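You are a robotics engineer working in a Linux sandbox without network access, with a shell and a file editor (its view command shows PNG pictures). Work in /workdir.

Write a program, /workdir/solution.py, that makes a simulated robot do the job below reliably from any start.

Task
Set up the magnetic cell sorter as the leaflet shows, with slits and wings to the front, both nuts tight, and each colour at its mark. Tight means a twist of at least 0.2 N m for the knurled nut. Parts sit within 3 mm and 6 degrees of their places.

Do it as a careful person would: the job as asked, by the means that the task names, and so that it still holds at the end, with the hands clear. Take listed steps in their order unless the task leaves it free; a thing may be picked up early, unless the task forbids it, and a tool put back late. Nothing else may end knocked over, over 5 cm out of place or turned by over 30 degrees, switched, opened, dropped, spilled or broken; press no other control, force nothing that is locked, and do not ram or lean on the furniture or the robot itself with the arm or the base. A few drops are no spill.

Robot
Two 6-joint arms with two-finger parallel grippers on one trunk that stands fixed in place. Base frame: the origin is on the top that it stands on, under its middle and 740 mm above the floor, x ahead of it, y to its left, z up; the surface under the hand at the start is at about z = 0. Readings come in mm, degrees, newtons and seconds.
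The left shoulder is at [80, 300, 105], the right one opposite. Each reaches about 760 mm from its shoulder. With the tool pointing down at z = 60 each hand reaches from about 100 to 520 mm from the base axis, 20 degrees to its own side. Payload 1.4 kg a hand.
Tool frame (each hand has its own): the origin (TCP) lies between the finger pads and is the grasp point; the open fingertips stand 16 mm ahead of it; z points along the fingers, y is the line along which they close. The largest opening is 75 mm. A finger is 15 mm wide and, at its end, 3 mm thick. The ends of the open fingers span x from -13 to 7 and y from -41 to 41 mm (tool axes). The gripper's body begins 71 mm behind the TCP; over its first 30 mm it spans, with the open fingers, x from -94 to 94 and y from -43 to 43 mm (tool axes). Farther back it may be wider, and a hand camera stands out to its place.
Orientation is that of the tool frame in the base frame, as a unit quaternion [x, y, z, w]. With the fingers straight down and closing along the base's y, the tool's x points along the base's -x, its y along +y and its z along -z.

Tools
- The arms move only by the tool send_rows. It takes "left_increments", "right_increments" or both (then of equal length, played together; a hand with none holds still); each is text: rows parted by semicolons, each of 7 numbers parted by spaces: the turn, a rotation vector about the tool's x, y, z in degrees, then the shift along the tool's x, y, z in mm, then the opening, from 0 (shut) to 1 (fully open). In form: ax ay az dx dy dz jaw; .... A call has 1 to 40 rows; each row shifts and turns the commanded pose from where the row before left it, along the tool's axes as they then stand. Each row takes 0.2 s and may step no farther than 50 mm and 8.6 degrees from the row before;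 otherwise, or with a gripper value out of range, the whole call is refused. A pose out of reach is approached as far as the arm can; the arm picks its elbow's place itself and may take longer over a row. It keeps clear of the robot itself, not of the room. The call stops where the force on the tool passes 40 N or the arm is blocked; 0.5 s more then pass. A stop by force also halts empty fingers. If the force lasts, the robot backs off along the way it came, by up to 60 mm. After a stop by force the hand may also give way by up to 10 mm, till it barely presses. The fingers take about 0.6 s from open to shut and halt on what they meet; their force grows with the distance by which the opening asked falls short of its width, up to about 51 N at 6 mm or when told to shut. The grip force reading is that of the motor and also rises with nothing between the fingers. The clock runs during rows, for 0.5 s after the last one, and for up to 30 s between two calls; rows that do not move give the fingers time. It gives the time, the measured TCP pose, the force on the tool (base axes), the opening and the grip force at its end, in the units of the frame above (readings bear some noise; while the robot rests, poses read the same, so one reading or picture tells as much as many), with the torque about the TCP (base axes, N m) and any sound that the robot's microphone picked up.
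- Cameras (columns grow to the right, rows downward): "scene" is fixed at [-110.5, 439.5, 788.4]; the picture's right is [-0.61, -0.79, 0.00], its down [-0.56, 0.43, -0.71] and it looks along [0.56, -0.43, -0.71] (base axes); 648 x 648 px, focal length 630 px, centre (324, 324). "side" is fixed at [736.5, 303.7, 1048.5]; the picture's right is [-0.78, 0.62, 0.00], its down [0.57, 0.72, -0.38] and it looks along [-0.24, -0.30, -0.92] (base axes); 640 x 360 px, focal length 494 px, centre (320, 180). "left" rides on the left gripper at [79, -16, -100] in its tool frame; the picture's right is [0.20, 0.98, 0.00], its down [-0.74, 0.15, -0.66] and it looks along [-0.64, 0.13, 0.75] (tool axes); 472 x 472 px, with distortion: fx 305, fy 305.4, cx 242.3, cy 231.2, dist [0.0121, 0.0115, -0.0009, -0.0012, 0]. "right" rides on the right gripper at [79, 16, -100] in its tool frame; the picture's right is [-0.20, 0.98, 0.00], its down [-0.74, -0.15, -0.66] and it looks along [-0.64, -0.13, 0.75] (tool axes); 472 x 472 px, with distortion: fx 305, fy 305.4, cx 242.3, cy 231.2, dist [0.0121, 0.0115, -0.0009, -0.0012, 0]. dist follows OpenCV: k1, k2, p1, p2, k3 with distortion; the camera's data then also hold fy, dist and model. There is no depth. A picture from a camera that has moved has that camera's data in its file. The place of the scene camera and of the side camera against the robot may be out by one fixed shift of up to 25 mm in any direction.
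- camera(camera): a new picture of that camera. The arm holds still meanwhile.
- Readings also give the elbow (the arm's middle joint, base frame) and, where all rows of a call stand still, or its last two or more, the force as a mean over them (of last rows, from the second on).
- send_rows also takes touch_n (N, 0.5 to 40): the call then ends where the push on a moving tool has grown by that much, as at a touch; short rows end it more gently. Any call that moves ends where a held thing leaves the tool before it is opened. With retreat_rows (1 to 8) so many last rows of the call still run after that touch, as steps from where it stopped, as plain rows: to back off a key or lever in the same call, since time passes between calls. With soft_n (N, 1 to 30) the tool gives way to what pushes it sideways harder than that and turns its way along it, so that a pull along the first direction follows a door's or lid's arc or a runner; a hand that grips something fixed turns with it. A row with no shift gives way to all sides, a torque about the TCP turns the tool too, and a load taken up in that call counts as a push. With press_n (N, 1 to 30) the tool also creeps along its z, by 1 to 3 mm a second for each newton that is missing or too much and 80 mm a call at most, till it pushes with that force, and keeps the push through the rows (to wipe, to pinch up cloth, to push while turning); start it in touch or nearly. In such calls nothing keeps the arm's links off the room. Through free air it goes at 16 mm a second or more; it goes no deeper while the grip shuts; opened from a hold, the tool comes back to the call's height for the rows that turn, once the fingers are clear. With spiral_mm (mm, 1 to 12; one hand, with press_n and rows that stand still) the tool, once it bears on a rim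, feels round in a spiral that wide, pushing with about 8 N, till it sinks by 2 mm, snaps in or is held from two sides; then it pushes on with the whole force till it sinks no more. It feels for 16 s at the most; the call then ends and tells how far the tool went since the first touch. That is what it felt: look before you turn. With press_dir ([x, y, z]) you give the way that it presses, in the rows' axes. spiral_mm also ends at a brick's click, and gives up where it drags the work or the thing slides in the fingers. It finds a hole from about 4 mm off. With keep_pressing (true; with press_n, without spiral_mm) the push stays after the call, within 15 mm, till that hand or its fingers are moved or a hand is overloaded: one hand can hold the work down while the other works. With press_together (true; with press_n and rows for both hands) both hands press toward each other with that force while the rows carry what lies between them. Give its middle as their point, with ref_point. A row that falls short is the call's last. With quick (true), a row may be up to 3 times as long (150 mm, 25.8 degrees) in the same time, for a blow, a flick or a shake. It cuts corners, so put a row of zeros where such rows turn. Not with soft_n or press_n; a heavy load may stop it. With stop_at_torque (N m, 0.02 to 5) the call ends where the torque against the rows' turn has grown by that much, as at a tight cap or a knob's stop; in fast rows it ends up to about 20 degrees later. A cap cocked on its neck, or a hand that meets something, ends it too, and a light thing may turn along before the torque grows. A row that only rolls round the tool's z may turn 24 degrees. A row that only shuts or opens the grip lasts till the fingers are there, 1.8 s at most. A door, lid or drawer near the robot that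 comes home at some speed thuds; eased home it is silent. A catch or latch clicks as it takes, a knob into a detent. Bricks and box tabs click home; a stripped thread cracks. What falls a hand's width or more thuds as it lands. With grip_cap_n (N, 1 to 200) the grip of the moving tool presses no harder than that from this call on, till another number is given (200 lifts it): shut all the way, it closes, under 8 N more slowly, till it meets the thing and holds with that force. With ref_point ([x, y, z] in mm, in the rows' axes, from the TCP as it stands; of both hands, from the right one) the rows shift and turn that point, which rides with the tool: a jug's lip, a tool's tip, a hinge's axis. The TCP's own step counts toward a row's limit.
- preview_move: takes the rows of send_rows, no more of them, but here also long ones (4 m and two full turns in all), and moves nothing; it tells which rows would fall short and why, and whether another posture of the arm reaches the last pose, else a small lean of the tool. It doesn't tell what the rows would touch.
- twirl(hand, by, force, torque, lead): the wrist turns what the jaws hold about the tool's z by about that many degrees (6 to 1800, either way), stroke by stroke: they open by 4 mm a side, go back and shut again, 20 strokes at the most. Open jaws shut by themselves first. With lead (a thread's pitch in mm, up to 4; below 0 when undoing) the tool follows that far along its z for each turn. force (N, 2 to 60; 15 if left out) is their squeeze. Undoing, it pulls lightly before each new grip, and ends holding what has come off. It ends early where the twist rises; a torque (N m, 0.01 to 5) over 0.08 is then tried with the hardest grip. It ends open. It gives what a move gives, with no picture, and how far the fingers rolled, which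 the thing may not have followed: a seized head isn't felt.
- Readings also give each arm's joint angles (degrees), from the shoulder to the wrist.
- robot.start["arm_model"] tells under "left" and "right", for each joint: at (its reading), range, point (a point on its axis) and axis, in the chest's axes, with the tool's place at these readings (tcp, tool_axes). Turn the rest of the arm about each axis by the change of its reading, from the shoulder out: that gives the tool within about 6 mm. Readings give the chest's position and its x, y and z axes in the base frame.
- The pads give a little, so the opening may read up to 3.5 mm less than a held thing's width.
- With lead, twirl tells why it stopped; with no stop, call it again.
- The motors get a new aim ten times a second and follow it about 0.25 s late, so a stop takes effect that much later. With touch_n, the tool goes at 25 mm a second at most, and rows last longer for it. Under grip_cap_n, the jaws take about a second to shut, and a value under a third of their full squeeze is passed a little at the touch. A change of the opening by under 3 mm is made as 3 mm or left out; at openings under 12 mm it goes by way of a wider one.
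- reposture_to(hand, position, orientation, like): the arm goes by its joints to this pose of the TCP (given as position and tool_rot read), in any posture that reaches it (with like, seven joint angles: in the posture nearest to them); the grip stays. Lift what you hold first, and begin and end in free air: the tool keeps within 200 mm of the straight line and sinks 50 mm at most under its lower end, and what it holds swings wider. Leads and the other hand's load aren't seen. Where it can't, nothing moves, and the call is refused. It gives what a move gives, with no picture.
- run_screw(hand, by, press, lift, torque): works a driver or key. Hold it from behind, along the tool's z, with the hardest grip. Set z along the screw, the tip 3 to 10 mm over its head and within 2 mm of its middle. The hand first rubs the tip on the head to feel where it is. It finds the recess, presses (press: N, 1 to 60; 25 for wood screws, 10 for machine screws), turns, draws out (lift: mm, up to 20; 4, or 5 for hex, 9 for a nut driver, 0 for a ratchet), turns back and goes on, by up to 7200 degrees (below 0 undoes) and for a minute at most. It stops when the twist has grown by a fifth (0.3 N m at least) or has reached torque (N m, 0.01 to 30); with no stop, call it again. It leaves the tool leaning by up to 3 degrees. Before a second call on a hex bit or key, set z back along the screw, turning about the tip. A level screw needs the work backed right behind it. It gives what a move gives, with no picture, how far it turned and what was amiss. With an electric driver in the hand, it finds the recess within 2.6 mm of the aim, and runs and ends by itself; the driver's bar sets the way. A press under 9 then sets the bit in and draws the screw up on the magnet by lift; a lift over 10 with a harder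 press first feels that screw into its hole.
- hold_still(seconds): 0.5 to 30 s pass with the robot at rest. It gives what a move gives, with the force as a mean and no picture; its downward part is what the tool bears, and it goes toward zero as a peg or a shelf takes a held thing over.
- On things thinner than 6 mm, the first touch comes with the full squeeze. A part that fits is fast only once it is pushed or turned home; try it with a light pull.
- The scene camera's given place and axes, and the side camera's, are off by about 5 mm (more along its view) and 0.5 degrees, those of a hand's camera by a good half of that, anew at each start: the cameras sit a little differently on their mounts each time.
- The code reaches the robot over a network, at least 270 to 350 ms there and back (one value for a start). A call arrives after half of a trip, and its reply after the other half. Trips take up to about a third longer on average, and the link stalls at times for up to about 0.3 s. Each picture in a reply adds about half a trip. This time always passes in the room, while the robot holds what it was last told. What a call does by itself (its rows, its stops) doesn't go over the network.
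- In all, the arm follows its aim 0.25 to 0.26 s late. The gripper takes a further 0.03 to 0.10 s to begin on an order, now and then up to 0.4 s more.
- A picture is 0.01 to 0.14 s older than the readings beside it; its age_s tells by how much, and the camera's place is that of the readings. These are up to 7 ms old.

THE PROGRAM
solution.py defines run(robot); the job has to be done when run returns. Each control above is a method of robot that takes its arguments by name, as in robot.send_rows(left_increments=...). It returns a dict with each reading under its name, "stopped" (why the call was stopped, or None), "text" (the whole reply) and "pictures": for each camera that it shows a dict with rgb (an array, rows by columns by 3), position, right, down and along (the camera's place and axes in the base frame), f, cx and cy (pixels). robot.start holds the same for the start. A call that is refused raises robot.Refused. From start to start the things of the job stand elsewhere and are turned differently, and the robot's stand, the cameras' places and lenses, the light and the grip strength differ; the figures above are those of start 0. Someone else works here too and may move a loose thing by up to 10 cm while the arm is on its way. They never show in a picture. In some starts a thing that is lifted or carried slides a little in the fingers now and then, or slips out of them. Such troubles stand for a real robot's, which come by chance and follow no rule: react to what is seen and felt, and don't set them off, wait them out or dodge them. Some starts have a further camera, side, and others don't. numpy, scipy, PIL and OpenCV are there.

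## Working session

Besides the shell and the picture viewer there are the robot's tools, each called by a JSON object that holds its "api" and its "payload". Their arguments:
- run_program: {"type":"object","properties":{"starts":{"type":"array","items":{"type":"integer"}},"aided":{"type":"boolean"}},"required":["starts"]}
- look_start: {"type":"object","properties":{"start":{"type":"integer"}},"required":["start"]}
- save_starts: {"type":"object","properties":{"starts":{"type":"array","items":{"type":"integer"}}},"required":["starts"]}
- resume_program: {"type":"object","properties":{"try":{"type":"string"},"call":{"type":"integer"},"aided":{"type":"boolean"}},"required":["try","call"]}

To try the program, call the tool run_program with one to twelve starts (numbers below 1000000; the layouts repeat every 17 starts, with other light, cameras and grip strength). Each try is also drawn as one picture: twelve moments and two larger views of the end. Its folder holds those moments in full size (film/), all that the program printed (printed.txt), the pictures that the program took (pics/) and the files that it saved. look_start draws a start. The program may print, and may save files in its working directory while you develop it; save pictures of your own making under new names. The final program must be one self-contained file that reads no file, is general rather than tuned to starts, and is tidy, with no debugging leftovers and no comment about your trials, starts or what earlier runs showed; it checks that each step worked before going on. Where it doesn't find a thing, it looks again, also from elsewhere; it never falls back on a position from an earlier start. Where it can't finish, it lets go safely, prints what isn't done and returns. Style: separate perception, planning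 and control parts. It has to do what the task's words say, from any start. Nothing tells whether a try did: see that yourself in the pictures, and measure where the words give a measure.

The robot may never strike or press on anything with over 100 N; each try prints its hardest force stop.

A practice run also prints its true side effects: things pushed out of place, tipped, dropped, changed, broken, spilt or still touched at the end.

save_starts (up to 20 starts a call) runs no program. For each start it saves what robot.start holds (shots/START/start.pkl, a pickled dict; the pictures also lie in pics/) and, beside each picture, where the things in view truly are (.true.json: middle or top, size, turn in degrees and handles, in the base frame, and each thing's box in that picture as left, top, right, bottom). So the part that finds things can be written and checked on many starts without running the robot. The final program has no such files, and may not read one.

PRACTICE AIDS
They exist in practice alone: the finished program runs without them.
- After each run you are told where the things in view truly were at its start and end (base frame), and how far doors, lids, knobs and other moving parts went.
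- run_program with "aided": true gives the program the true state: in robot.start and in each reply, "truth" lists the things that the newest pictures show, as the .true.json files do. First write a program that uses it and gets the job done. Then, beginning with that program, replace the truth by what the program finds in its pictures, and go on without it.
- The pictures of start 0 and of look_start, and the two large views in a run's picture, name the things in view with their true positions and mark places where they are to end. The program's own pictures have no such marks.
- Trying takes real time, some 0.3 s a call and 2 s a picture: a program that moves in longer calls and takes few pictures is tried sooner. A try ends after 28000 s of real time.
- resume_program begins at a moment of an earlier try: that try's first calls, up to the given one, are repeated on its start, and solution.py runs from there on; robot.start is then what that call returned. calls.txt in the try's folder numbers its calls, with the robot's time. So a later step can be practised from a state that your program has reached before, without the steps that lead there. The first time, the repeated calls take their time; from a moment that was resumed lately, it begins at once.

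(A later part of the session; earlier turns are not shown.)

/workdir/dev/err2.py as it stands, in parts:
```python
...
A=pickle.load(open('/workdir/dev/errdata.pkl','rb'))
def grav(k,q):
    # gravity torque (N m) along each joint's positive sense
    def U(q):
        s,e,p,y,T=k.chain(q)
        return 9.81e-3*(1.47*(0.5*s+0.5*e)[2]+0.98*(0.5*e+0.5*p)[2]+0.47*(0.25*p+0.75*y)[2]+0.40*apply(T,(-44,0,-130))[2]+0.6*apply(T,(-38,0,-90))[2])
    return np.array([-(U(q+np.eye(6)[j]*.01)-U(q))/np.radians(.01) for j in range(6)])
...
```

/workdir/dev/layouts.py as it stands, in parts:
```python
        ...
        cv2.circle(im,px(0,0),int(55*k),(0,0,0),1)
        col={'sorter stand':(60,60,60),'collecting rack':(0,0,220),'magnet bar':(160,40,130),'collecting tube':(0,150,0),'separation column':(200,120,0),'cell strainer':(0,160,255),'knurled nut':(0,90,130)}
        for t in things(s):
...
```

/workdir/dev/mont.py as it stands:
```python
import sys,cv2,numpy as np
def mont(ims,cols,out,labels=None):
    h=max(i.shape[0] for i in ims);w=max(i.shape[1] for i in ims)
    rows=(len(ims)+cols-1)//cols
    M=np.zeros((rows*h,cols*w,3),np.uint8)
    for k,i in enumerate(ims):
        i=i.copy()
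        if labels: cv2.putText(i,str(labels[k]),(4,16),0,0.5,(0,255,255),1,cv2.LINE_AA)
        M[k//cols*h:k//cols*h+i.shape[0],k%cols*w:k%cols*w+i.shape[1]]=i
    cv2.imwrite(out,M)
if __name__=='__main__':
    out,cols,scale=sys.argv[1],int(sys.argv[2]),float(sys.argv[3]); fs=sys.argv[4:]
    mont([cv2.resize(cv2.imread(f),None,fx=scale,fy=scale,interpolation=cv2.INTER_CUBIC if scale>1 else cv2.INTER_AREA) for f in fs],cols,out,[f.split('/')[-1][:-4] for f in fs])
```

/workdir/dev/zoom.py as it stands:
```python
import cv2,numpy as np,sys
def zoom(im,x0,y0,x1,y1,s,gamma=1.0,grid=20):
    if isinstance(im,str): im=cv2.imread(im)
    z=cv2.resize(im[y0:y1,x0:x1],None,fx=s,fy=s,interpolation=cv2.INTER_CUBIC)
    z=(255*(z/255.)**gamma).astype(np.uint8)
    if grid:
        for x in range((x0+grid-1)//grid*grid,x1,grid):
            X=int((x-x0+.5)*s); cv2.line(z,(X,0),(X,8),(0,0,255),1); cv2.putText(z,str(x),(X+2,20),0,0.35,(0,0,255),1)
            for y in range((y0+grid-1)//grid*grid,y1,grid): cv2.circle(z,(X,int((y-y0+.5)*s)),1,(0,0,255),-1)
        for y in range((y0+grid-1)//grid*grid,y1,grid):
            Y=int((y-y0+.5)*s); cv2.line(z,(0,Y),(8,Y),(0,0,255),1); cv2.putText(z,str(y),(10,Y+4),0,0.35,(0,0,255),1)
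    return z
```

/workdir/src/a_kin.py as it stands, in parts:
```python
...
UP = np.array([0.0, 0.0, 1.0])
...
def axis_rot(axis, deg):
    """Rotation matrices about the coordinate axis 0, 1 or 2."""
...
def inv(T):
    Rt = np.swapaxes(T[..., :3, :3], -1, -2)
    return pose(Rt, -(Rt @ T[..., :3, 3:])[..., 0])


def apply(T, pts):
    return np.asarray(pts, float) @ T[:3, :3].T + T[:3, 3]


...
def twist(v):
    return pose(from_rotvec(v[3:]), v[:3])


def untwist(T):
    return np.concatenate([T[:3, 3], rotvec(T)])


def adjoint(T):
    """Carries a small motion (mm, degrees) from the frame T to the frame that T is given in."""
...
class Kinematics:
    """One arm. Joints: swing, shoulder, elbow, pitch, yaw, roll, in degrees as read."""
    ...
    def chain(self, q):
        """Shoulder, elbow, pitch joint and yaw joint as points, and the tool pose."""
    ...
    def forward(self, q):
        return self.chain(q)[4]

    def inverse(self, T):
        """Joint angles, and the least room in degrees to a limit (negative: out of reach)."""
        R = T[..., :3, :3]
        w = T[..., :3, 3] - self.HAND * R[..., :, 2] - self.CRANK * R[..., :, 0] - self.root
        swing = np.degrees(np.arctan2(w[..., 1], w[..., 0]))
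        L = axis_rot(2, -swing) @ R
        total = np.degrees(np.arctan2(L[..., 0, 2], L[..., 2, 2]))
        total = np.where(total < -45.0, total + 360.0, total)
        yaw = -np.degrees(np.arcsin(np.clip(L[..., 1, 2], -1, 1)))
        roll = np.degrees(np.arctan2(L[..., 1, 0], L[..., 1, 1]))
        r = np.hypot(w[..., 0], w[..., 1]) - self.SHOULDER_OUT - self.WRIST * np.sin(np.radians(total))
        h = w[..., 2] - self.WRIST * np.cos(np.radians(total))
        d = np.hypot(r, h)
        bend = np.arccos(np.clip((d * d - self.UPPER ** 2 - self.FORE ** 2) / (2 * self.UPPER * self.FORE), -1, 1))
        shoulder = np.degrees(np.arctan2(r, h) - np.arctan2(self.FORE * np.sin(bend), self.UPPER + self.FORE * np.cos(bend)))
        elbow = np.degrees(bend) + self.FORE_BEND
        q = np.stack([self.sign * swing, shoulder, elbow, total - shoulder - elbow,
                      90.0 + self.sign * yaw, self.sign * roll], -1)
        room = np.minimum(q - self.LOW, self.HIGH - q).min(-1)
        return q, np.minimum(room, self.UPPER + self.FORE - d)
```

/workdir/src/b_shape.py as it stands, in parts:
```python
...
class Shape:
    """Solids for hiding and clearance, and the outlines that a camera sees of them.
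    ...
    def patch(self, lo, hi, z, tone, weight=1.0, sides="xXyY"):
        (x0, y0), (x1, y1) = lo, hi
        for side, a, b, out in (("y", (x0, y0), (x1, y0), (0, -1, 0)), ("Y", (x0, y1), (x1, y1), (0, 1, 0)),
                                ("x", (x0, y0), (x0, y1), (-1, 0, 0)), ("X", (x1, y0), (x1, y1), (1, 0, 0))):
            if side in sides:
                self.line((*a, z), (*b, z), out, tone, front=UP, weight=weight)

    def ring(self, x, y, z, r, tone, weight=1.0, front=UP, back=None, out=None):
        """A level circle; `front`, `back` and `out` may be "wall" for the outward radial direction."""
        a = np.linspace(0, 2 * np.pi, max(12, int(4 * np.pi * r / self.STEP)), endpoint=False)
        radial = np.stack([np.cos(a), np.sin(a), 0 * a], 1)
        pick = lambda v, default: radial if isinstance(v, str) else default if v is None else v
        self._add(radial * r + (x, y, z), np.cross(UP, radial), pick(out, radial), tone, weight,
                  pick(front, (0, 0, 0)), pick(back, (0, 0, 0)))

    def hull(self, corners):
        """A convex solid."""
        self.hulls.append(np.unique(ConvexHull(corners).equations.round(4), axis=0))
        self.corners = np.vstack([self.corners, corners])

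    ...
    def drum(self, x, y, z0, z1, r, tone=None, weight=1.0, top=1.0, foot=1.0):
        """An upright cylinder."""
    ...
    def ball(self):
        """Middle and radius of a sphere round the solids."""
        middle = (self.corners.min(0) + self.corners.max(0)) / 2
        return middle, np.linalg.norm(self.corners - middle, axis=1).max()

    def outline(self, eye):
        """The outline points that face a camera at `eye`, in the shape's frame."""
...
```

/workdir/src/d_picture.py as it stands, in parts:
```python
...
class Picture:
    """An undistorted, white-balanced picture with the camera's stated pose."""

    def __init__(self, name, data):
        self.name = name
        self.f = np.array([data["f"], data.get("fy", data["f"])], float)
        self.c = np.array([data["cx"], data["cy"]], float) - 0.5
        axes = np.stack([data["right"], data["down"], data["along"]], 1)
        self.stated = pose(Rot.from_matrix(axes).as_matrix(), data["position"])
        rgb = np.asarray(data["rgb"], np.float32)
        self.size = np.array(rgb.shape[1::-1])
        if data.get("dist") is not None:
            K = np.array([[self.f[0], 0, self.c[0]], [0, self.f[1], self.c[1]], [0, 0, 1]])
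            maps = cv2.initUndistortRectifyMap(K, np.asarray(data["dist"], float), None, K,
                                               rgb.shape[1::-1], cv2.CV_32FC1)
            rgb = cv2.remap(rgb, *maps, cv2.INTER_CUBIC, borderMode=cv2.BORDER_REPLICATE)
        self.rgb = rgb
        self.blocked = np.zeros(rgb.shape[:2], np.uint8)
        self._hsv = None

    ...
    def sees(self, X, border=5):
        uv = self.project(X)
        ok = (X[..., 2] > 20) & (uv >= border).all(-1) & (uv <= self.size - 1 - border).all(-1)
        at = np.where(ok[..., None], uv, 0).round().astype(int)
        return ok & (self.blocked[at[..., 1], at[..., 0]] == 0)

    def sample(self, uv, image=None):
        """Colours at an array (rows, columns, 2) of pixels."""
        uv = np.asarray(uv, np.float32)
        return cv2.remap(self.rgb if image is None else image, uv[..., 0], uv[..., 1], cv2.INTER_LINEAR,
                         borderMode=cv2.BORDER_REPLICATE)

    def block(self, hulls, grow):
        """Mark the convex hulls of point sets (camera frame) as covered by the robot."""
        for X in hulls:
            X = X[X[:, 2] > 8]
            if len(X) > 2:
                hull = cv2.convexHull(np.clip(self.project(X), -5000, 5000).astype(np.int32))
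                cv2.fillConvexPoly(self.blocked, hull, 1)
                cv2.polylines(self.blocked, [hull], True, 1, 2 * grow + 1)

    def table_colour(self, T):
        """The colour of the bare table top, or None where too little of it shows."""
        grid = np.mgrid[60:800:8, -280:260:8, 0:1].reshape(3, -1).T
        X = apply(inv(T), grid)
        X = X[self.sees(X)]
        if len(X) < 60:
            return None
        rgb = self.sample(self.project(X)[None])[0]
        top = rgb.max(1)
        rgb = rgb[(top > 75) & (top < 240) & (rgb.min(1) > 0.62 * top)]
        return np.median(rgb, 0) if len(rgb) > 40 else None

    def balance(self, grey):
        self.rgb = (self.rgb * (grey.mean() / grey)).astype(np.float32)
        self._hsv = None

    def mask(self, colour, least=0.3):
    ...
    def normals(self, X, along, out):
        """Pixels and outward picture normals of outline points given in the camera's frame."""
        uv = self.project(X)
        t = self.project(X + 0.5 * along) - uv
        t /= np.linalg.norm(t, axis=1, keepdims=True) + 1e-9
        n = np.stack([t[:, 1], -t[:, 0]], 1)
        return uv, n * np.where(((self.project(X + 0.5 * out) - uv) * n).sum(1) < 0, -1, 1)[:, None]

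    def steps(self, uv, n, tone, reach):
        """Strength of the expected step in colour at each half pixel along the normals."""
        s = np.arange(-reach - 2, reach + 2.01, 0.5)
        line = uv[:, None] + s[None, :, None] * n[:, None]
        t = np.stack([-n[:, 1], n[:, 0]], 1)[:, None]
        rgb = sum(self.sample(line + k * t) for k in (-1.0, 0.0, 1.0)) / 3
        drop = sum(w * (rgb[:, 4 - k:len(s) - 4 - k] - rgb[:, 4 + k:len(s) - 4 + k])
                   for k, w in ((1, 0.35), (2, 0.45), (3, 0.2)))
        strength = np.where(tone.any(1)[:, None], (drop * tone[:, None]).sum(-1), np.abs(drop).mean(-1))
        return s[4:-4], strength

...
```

View /workdir/v/a.png

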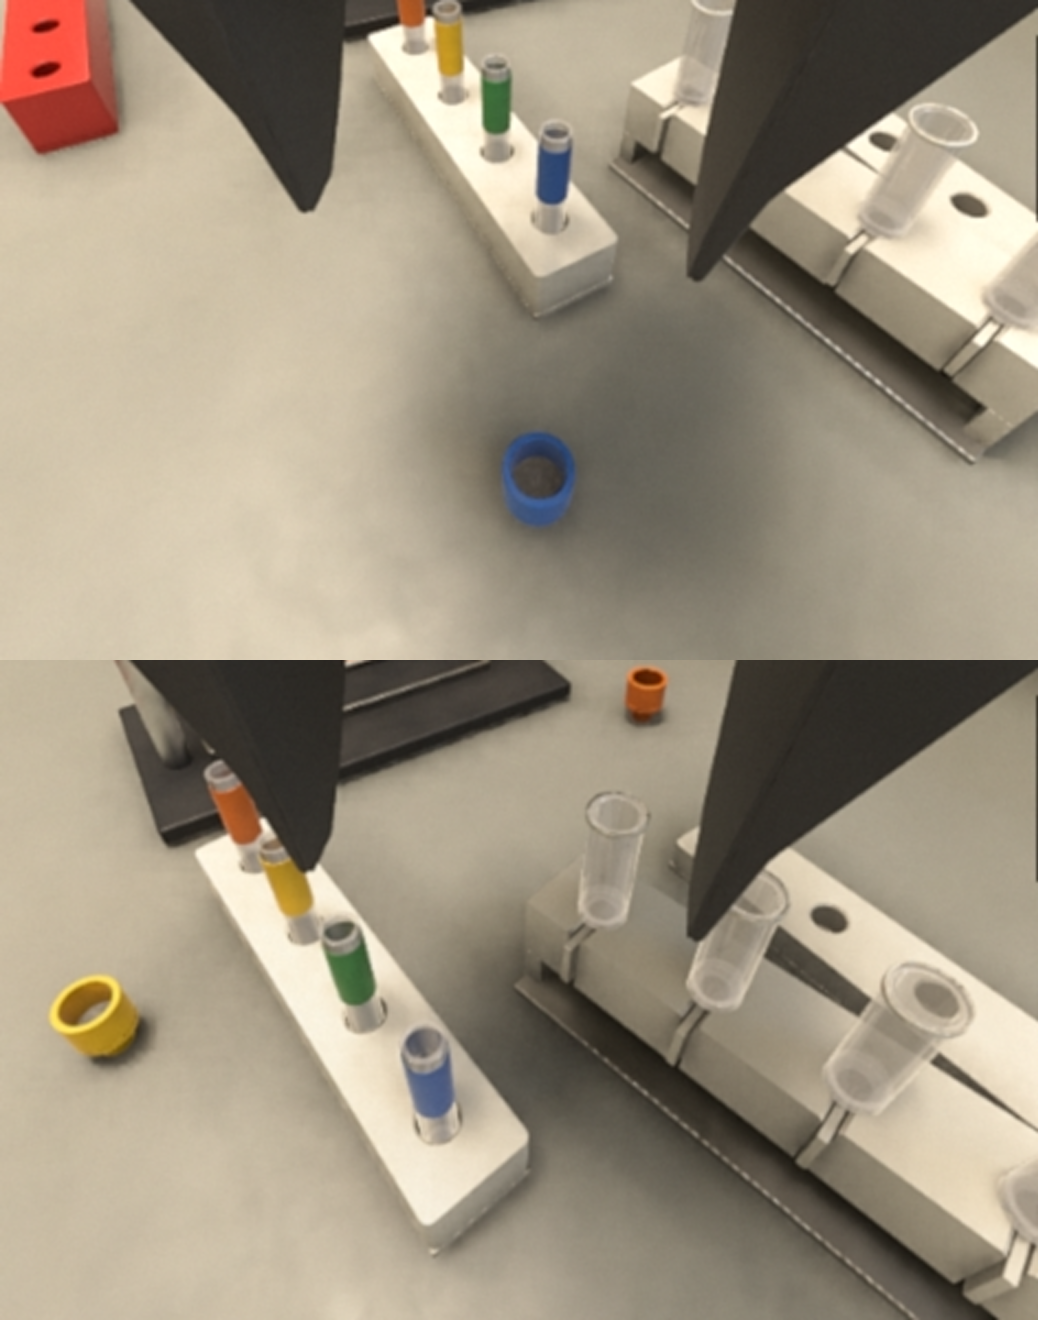

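```bash
cd /workdir; python3 - <<'E'
s=open('src/a_kin.py').read()
s=s.replace('''    def inverse(self, T):''','''    def axes(self, q):
        """A point on each joint's axis, the axes' directions, and the tool pose."""
        shoulder, elbow, pitch, yaw, T = self.chain(q)
        level = axis_rot(2, self.sign * q[0])[:, 1]
        across = np.cross(level, (yaw - pitch) / self.WRIST)
        return (np.array([self.root, shoulder, elbow, pitch, yaw, yaw]),
                np.array([self.sign * UP, level, level, level, self.sign * across, self.sign * T[:3, 2]]), T)

    def gravity(self, q, load=0.0):
        """Torque of the arm's weight and of a load (kg) about each joint, in N m."""
        at, along, T = self.axes(q)
        middles = np.array([(at[1] + at[2]) / 2, (at[2] + at[3]) / 2, (at[3] + 3 * at[4]) / 4,
                            apply(T, (-40.0, 0.0, -106.0)), T[:3, 3]])
        borne = np.array([1.47, 0.98, 0.47, 1.0, load]) * (np.array([1, 2, 3, 5, 5]) >= np.arange(6)[:, None])
        lever = borne @ middles - borne.sum(1)[:, None] * at
        return 9.81e-3 * (lever[:, 0] * along[:, 1] - lever[:, 1] * along[:, 0])

    def inverse(self, T):''')
open('src/a_kin.py','w').write(s)

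s=open('src/d_picture.py').read()
a=s.index('    def block(');b=s.index('    def table_colour')
s=s[:a]+s[b:]
s=s.replace("        self.blocked = np.zeros(rgb.shape[:2], np.uint8)\n        self._hsv = None","        self._hsv = self._slopes = None")
s=s.replace('''        ok = (X[..., 2] > 20) & (uv >= border).all(-1) & (uv <= self.size - 1 - border).all(-1)
        at = np.where(ok[..., None], uv, 0).round().astype(int)
        return ok & (self.blocked[at[..., 1], at[..., 0]] == 0)
''','''        return (X[..., 2] > 20) & (uv >= border).all(-1) & (uv <= self.size - 1 - border).all(-1)
''')
s=s.replace('''        self.rgb = (self.rgb * (grey.mean() / grey)).astype(np.float32)
        self._hsv = None
''','''        self.rgb = (self.rgb * (self.GREY / grey)).astype(np.float32)
        self._hsv = self._slopes = None
''')
s=s.replace('''stated pose."""

''','''stated pose."""

    GREY = 150.0

''',1)
a=s.index('    def steps(')
s=s[:a]+'''    def agreement(self, uv, n, tone, shifts):
        """How well the expected colour steps show at the outline points, for each shift of them all."""
        if self._slopes is None:
            smooth = cv2.GaussianBlur(self.rgb, (0, 0), 1.0)
            self._slopes = [cv2.Sobel(smooth, -1, dx, 1 - dx, scale=-0.25) for dx in (1, 0)]
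        at = uv[:, None] + shifts[None]
        drop = sum(self.sample(at, self._slopes[k]) * n[:, k, None, None] for k in (0, 1))
        strength = np.where(tone.any(1)[:, None], (drop * tone[:, None]).sum(-1), np.abs(drop.mean(-1)))
        return strength / (np.abs(strength) + 14.0)

    def edges(self, uv, n, tone, reach):
        """Offset along each normal of the best matching edge, a weight from 0 to 1, and which side is lighter."""
        s = np.arange(-reach - 2, reach + 2.01, 0.5)
        line = uv[:, None] + s[None, :, None] * n[:, None]
        t = np.stack([-n[:, 1], n[:, 0]], 1)[:, None]
        rgb = sum(self.sample(line + k * t) for k in (-1.0, 0.0, 1.0)) / 3
        drop = sum(w * (rgb[:, 4 - k:len(s) - 4 - k] - rgb[:, 4 + k:len(s) - 4 + k])
                   for k, w in ((1, 0.35), (2, 0.45), (3, 0.2)))
        strength = np.where(tone.any(1)[:, None], (drop * tone[:, None]).sum(-1), np.abs(drop).mean(-1))
        s, inner = s[4:-4], strength[:, 1:-1]
        peak = (inner >= strength[:, :-2]) & (inner > strength[:, 2:]) & (inner > 0)
        score = np.where(peak, np.sqrt(np.abs(inner)) * np.exp(-0.5 * (s[1:-1] / (0.8 * reach)) ** 2), 0)
        k, i = score.argmax(1) + 1, np.arange(len(uv))
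        a, b, c = strength[i, k - 1], strength[i, k], strength[i, k + 1]
        offset = s[k] + 0.25 * np.clip((a - c) / np.minimum(a - 2 * b + c, -1e-6), -1, 1)
        weight = np.where(score.max(1) > 0, np.clip((b - 3.0) / 9.0, 0, 1), 0)
        return offset, weight, np.tanh(drop[i, k].mean(-1) / 30.0)
'''
open('src/d_picture.py','w').write(s)
E
cat > src/c_parts.py <<'E'


# ------------------------------------------------------ the sorter's parts
# Each part's frame has its origin in the middle of its underside, z up and the front toward -y.

COLOURS = ("green", "orange", "blue", "yellow")
PITCH, HOLDER_PITCH = 40.0, 44.0
BASE_TOP, SEAT_Y = 12.0, -2.5
POST_X, POST_Y, POST_SHOULDER, POST_TOP = 98.0, 10.4, 109.0, 154.0
RACK_TOP, BAR_TOP, NUT_TOP, TUBE_TOP, COLUMN_TOP, STRAINER_TOP = 36.0, 30.0, 16.0, 75.0, 93.0, 28.0


def slot_x(index, pitch=PITCH):
    return (index - 1.5) * pitch


def stand_shape(order=COLOURS, hx=117.3, hy=56.7, fx=83.8, fy0=-26.1, fy1=21.2, fz=18.4, fw=4.0, mw=12.3, my0=-48.1, my1=-33.5, pr=6.9, pr2=3.9, py=POST_Y, px=POST_X, sh=POST_SHOULDER):
    s = Shape()
    s.box((-hx, -hy, 0), (hx, hy, BASE_TOP), "dark", foot=0)
    for i, colour in enumerate(order):
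        s.patch((slot_x(i) - mw, my0), (slot_x(i) + mw, my1), BASE_TOP + 0.2, colour)
    for x in (-px, px):
        s.drum(x, py, BASE_TOP, sh, pr, "any", 0.5, top=0.6, foot=0)
        s.drum(x, py, sh, POST_TOP, pr2, "any", 0.5, top=0, foot=0)
    s.patch((-fx, fy0), (fx, fy1), fz, "light", 0.5)
    s.patch((-fx + fw, fy0 + fw), (fx - fw, fy1 - fw), fz, "dark", 0.5)
    return s


def rack_shape(hx=78.1, hy=18.6, r=6.4):
    s = Shape()
    s.box((-hx, -hy, 0), (hx, hy, RACK_TOP), "red", trim=3)
    for i in range(4):
        s.ring(slot_x(i), 0, RACK_TOP, r, "dark")
    return s


def bar_shape(hx=111.2, hy=17.3, py=10.0, r=4.3, sy=-3.0, sw=4.5):
    s = Shape()
    s.box((-hx, -hy, 0), (hx, hy, BAR_TOP), "purple")
    for x in (-POST_X, POST_X):
        s.ring(x, py, BAR_TOP, r, "dark")
    for i in range(4):
        s.patch((slot_x(i) - sw, sy - sw), (slot_x(i) + sw, sy + sw), BAR_TOP, "dark", sides="xXY")
    return s


def nut_shape(r=11.65, h=NUT_TOP, hole=4.0):
    s = Shape()
    s.drum(0, 0, 0, h, r, "brass")
    s.ring(0, 0, h, hole, "dark")
    return s


def tube_shape(colour="blue", r=6.0, z0=42.0, z1=69.0):
    s = Shape()
    s.drum(0, 0, z0, z1, r, colour, top=0)
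    s.ring(0, 0, z1, r, colour, front="wall", out=UP)
    s.drum(0, 0, 0, TUBE_TOP, 5.5)
    return s


def column_shape(r=7.5, rim=8.5, z0=50.0):
    s = Shape()
    s.drum(0, 0, z0, COLUMN_TOP - 2, r, "any", 0.6, top=0, foot=0.5)
    s.ring(0, 0, COLUMN_TOP - 0.5, rim, "any", 0.6)
    s.drum(0, 0, 0, z0, 4.0)
    return s


def strainer_shape(colour="blue", r=10.7, z0=10.6, spout=5.0):
    s = Shape()
    s.drum(0, 0, z0, STRAINER_TOP, r, colour, foot=0.5)
    s.drum(0, 0, 0, z0, spout, colour, 0.5, top=0)
    return s


def tube_holder_shape(hx=90.0, hy=18.0, top=26.0):
    s = Shape()
    s.box((-hx, -hy, 0), (hx, hy, top))
    s.patch((-hx, -hy), (hx, hy), top, "light")
    return s


def column_holder_shape(hx=90.0, y0=-16.0, y1=20.0, top=55.0):
    s = Shape()
    s.box((-hx, y0, 0), (hx, y1, top))
    s.patch((-hx, y0), (hx, y1), top, "light")
    return s


def spare_holder_shape(hx=90.0, hy=18.0, top=16.0, r=6.0):
    s = Shape()
    s.box((-hx, -hy, 0), (hx, hy, top))
    s.patch((-hx, -hy), (hx, hy), top, "light")
    for i in range(4):
        s.ring(slot_x(i, HOLDER_PITCH), 0, top, r, "dark")
    return s


# ------------------------------------------------------- the robot's shape

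def gripper_shape(hand, width):
    """The gripper and its camera in the tool frame."""
    s = Shape()
    tip = np.array([(8, 0, 15), (-3, 0, 15), (8, 3, 15), (-3, 3, 15), (9, 0, -15), (-20, 0, -15), (9, 7, -15), (-20, 7, -15)], float)
    root = np.vstack([tip[4:], [(11, 24, -56), (11, 24, -73), (11, 0, -73), (-62, 0, -70), (-62, 24, -70)]])
    for side in (-1, 1):
        for corners in (tip, root):
            s.hull((corners + (0, width / 2, 0)) * (1, side, 1))
    s.box((-94, -45, -105), (12, 45, -67))
    s.box((-76, -32, -150), (-12, 32, -105))
    return s
E
cat > src/e_world.py <<'E'


# ----------------------------------------------- perception: the world model

class Belief:
    """A joint Gaussian over small corrections to everything that is estimated."""

    SIZE = 260

    def __init__(self):
        self.P = np.zeros((self.SIZE, self.SIZE))
        self.owners, self.used = [], 0

    def add(self, owner, size):
        block = slice(self.used, self.used + size)
        self.owners.append((owner, block))
        self.used += size
        return block

    def zeros(self):
        return np.zeros((6, self.SIZE))

    def reset(self, block, sigma):
        self.P[block] = self.P[:, block] = 0
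        self.widen(block, sigma)

    def widen(self, block, sigma):
        sigma = np.asarray(sigma, float)
        self.P[block, block] += np.diag(sigma ** 2) if sigma.ndim == 1 else sigma

    def replace(self, block, J):
        """The block's error becomes J times the present errors."""
        self.P[block] = J @ self.P
        self.P[:, block] = self.P @ J.T

    def update(self, measure, H, g):
        """Take in the likelihood exp(g'y - y'Hy/2), where measure() gives y and its Jacobian."""
        done = np.zeros(self.SIZE)
        for _ in range(4):
            y, J = measure()
            PJ = self.P @ J.T
            K = PJ @ np.linalg.inv(np.eye(len(H)) + H @ J @ PJ)
            step = K @ (g - H @ (y - J @ done)) - done
            for owner, block in self.owners:
                owner.correct(step[block])
            done += step
            if np.abs(step).max() < 0.3:
                break
        self.P -= K @ H @ PJ.T
        self.P = (self.P + self.P.T) / 2


class FixedCamera:
    SIGMA = (14, 14, 14, 0.6, 0.6, 0.6)

    def __init__(self, belief, stated):
        self.belief, self.T, self.block = belief, stated, belief.add(self, 6)
        self.forget()

    def forget(self):
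        self.belief.reset(self.block, self.SIGMA)

    def correct(self, step):
        self.T = self.T @ twist(step)

    def camera(self):
        J = self.belief.zeros()
        J[:, self.block] = adjoint(self.T)
        return self.T, J


class ArmModel:
    """Where an arm truly is: its readings plus the errors of its foot, its joints and its camera mount.

    Each joint has five error terms: offset, gain, give under weight, play, and a part that fades with posture.
    """

    MIDDLE = np.array([20.0, 20.0, 85.0, 60.0, 90.0, 0.0])
    USUAL = np.array([[0, 0, 0, 0, 0, 0], [0, 0, 0, 0, 0, 0], [0, 0, 0.3, 0.4, 0.4, 0],
                      [-0.13, -0.04, -0.02, -0.02, -0.03, -0.03], [0, 0, 0, 0, 0, 0]], float)
    SPREAD = np.array([[1, 1.5, 2, 2, 1.5, 2], [0.1, 0.5, 0.3, 0.4, 0.3, 0.1], [0, 0.15, 0.2, 0.4, 0.5, 0.2],
                       [0.04, 0.03, 0.02, 0.03, 0.04, 0.04], [0.04, 0.04, 0.05, 0.07, 0.07, 0.07]], float)
    FOOT, MOUNT = (4, 4, 3, 0.3, 0.8, 0.3), (1.5, 1.5, 4, 0.3, 0.3, 0.3)
    PLAY = 0.13

    def __init__(self, belief, hand, reading, camera):
        self.belief, self.hand, self.kin = belief, hand, Kinematics(hand)
        self.foot, self.terms = np.eye(4), self.USUAL.copy()
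        self.stated_mount = inv(reading) @ camera
        self.mount = self.stated_mount
        self.q, self.side = self.kin.inverse(reading)[0], np.zeros(6)
        self.width, self.load = 75.0, 0.0
        self.block = belief.add(self, 42)
        self.fading = slice(self.block.stop - 6, self.block.stop)
        self.forget()

    def forget(self):
        self.belief.reset(self.block, np.concatenate([self.FOOT, self.MOUNT, self.SPREAD.ravel()]))

    def correct(self, step):
        root = pose(p=self.kin.root)
        self.foot = self.foot @ root @ twist(step[:6]) @ inv(root)
        self.mount = self.mount @ twist(step[6:12])
        self.terms += step[12:].reshape(5, 6)

    def side_after(self, path):
        """On which side of its play each joint stands after going through these joint angles."""
        side, q = self.side, self.q
        for to in path:
            side, q = np.clip(side + (to - q) / self.PLAY, -1, 1), to
        return side

    def moved(self, q, side):
        keep = np.exp(-np.linalg.norm(q - self.q) / 25.0)
        self.terms[4] *= keep
        self.belief.P[self.fading] *= keep
        self.belief.P[:, self.fading] *= keep
        self.belief.widen(self.fading, self.SPREAD[4] * np.sqrt(1 - keep ** 2))
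        self.q, self.side = q, side

    def factors(self, q, side):
        return np.array([np.ones(6), (q - self.MIDDLE) / 57.3, self.kin.gravity(q, self.load), side, np.ones(6)])

    def error(self, q, side):
        return (self.terms * self.factors(q, side)).sum(0)

    def true_joints(self):
        return self.q + self.error(self.q, self.side)

    def pose(self):
        return self.foot @ self.kin.forward(self.true_joints())

    def frame(self):
        """The tool's true pose, and how it moves (in the base frame) with each error."""
        factors = self.factors(self.q, self.side)
        at, along, T = self.kin.axes(self.q + (self.terms * factors).sum(0))
        screws = adjoint(self.foot) @ np.vstack([np.radians(np.cross(at, along)).T, along.T])
        J = self.belief.zeros()
        J[:, self.block] = np.hstack([adjoint(self.foot @ pose(p=self.kin.root)), np.zeros((6, 6))]
                                     + [screws * f for f in factors])
        return self.foot @ T, J

    def camera(self):
        T, J = self.frame()
        J[:, self.block.start + 6:self.block.start + 12] = adjoint(T @ self.mount)
        return T @ self.mount, J


class Thing:
    """A rigid thing whose pose is given in the frame of its parent: the table (None), a thing or an arm."""

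    def __init__(self, belief, kind, shape, colour=None):
        self.belief, self.kind, self.shape, self.colour = belief, kind, shape, colour
        self.name = f"{colour} {kind}" if kind in ("tube", "strainer") else kind
        self.parent = self.local = None
        self.block = belief.add(self, 6)

    @property
    def known(self):
        return self.local is not None

    def correct(self, step):
        if self.known and step.any():
            self.local = self.local @ twist(step)

    def pose(self):
        return self.local if self.parent is None else self.parent.pose() @ self.local

    def frame(self):
        T, J = (np.eye(4), self.belief.zeros()) if self.parent is None else self.parent.frame()
        T = T @ self.local
        J[:, self.block] = adjoint(T)
        return T, J

    def put(self, parent, local, sigma):
        """Start afresh from a pose; sigma is given along the parent's axes."""
        self.parent, self.local = parent, np.array(local, float)
        self.belief.reset(self.block, np.zeros(6))
        self.loosen(sigma)

    def loosen(self, sigma):
        turn = adjoint(pose(self.local[:3, :3].T))
        self.belief.widen(self.block, turn @ np.diag(np.square(sigma, dtype=float)) @ turn.T)

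    def hand_to(self, parent):
        """Keep the pose, but from now on move with another parent."""
        T, J = self.frame()
        P, JP = (np.eye(4), self.belief.zeros()) if parent is None else parent.frame()
        self.belief.replace(self.block, adjoint(inv(T)) @ (J - JP))
        self.parent, self.local = parent, inv(P) @ T


def relative(frame, of):
    """The pose of one frame in another, with the Jacobian along its own axes."""
    (C, JC), (T, JT) = frame(), of()
    return inv(C) @ T, adjoint(inv(T)) @ (JT - JC)


class Fit:
    """A shape's outline matched to the edges of a picture, from a pose A (camera frame) with covariance S."""

    NOISE, NUISANCE = 0.45, np.array([0.15, 0.15, 0.2, 0.35])

    def __init__(self, picture, shape, A, S, shown):
        self.picture, self.shape, self.A, self.shown = picture, shape, A, shown
        self.S = S + np.diag([1e-4] * 6)
        self.start, self.quality, self.count, self.share = A, 0.0, 0.0, 0.0
        if self.choose_points():
            doubt = self.doubt(self.S)
            if doubt > 1.3:
                doubt = self.search()
            for reach in [r for r in (9.0, 6.0, 4.0) if r < 3.5 * doubt] + [3.0, 2.0, 2.0]:
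                if reach > 2.0 and not self.choose_points():
                    break
                self.refine(reach)

    def choose_points(self):
        points = self.shape.outline(inv(self.A)[:3, 3])
        self.points = points[self.shown(self.A, points[:, :3])]
        self.share = len(self.points) / max(len(points), 1)
        if len(self.points) < 8:
            self.quality = self.count = 0.0
            return False
        self.linearise()
        return True

    def linearise(self):
        R, P = self.A[:3, :3], self.points
        X = apply(self.A, P[:, :3])
        self.uv, self.n = self.picture.normals(X, P[:, 3:6] @ R.T, P[:, 6:9] @ R.T)
        self.J = self.slopes(X, P[:, :3], self.n)
        self.weight = P[:, 12] * np.clip(Shape.STEP * self.picture.f[0] / X[:, 2] / 3.0, 0.3, 1.3)

    def slopes(self, X, P, n):
        """Pixels moved along n for each small motion of the shape."""
        nf = n * self.picture.f
        g = np.column_stack([nf / X[:, 2:], -(nf * X[:, :2]).sum(1) / X[:, 2] ** 2]) @ self.A[:3, :3]
        return np.hstack([g, np.radians(np.cross(P, g))])

    def doubt(self, S):
        return float(np.sqrt(np.percentile(((self.J @ S) * self.J).sum(1), 85)))

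    def search(self):
        """Slide the outline over the picture to where it agrees best; gives the doubt that is left, in pixels."""
        middle = np.tile(self.points[:, :3].mean(0), (2, 1))
        J = self.slopes(apply(self.A, middle), middle, np.eye(2))
        spread = J @ self.S @ J.T + 0.5 * np.eye(2)
        radius = min(3.2 * np.sqrt(np.linalg.eigvalsh(spread)[1]), 40.0)
        steps = np.arange(-16, 17) * max(1.0, radius / 16)
        shifts = np.stack(np.meshgrid(steps, steps), -1).reshape(-1, 2)
        far = ((shifts @ np.linalg.inv(spread)) * shifts).sum(1)
        shifts, far = shifts[far < 11], far[far < 11]
        some = slice(None, None, len(self.uv) // 110 + 1)
        score = self.weight[some] @ self.picture.agreement(self.uv[some], self.n[some], self.points[some, 9:12], shifts)
        gain = self.S @ J.T @ np.linalg.inv(spread)
        self.A = self.A @ twist(gain @ shifts[(score / self.weight[some].sum() - 0.004 * far).argmax()])
        return self.doubt(self.S - gain @ J @ self.S)

    def refine(self, reach):
        self.linearise()
        offset, clear, lighter = self.picture.edges(self.uv, self.n, self.points[:, 9:12], reach)
        J = np.column_stack([self.J, self.n, np.ones(len(offset)), lighter])
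        prior = np.zeros((10, 10))
        prior[:6, :6], prior[6:, 6:] = np.linalg.inv(self.S), np.diag(self.NUISANCE ** -2)
        away = np.concatenate([untwist(inv(self.start) @ self.A), np.zeros(4)])
        x = np.zeros(10)
        for scale in (0.6, 0.35, 0.25):
            w = self.weight * clear / (1 + ((offset - J @ x) / (scale * reach)) ** 2) ** 1.5 / self.NOISE ** 2
            H, g = J.T @ (J * w[:, None]), J.T @ (w * offset)
            x = np.linalg.solve(H + prior, g - prior @ away)
        self.A = self.A @ twist(x[:6])
        self.residual, self.used = offset - J @ x, w
        self.count = self.weight @ (clear * (np.abs(self.residual) < 1.0))
        self.quality = self.count / self.weight.sum()
        self.surprise = float((away + x)[:6] @ prior[:6, :6] @ (away + x)[:6])
        spare = H[:6, 6:] @ np.linalg.inv((H + prior)[6:, 6:])
        self.H = H[:6, :6] - spare @ H[6:, :6]
        self.g = g[:6] - spare @ g[6:] - self.H @ x[:6]

    def likelihood(self):
        """Information and gradient about the fitted pose, allowing for flaws in the shape."""
        turn = min(0.4, 12.0 / self.shape.ball()[1])
        soften = np.linalg.inv(np.eye(6) + self.H @ np.diag(np.square([0.12] * 3 + [turn] * 3)))
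        H = soften @ self.H
        return (H + H.T) / 2, soften @ self.g
E
cat > dev/common.py <<'E'
import sys,pickle,json,os,glob
for f in sorted(glob.glob('/workdir/src/[a-f]_*.py')): exec(compile(open(f).read(),f,'exec'))
import time
np.set_printoptions(precision=2,suppress=True,linewidth=200)
sys.path.insert(0,'/workdir/dev')
from mont import mont
from zoom import zoom
from layouts import things as true_things
def reading(r,h): return pose(Rot.from_quat(r[h+'_tool_rot']).as_matrix(), r[h+'_position'])
E
OMP_NUM_THREADS=1 python3 - <<'E'
exec(open('/workdir/dev/common.py').read())
k=Kinematics('left');q=np.array([20,30,70,50,70,30.])
at,al,T=k.axes(q)
for j in range(6):
    T2=k.forward(q+np.eye(6)[j]*.01); print(untwist(T2@inv(T))*100,np.radians(np.cross(at[j],al[j])),al[j])
print(k.gravity(q))
exec(open('/workdir/dev/err2.py').read().split("def fit")[0].split('errdata.pkl\',\'rb\'))')[1]);print(grav(k,q))
E
```

```text
[-5.24  1.05 -0.    0.    0.   -1.  ] [-5.24  1.05  0.  ] [-0. -0. -1.]
[-1.72  0.63 -0.46  0.34  0.94  0.  ] [-1.72  0.63 -0.46] [0.34 0.94 0.  ]
[-5.47  1.99  1.85  0.34  0.94  0.  ] [-5.47  1.99  1.85] [0.34 0.94 0.  ]
[-5.74  2.09  6.24  0.34  0.94  0.  ] [-5.74  2.09  6.24] [0.34 0.94 0.  ]
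[ 2.78 -0.07 -4.57  0.81 -0.3   0.5 ] [ 2.78 -0.07 -4.57] [ 0.81 -0.3   0.5 ]
[-0.29 -8.35  4.84 -0.32  0.48  0.81] [-0.29 -8.35  4.83] [-0.32  0.48  0.81]
[-0.    9.7   5.58  0.74  0.19 -0.02]
[-0.    9.7   5.58  0.74  0.19 -0.02]
```

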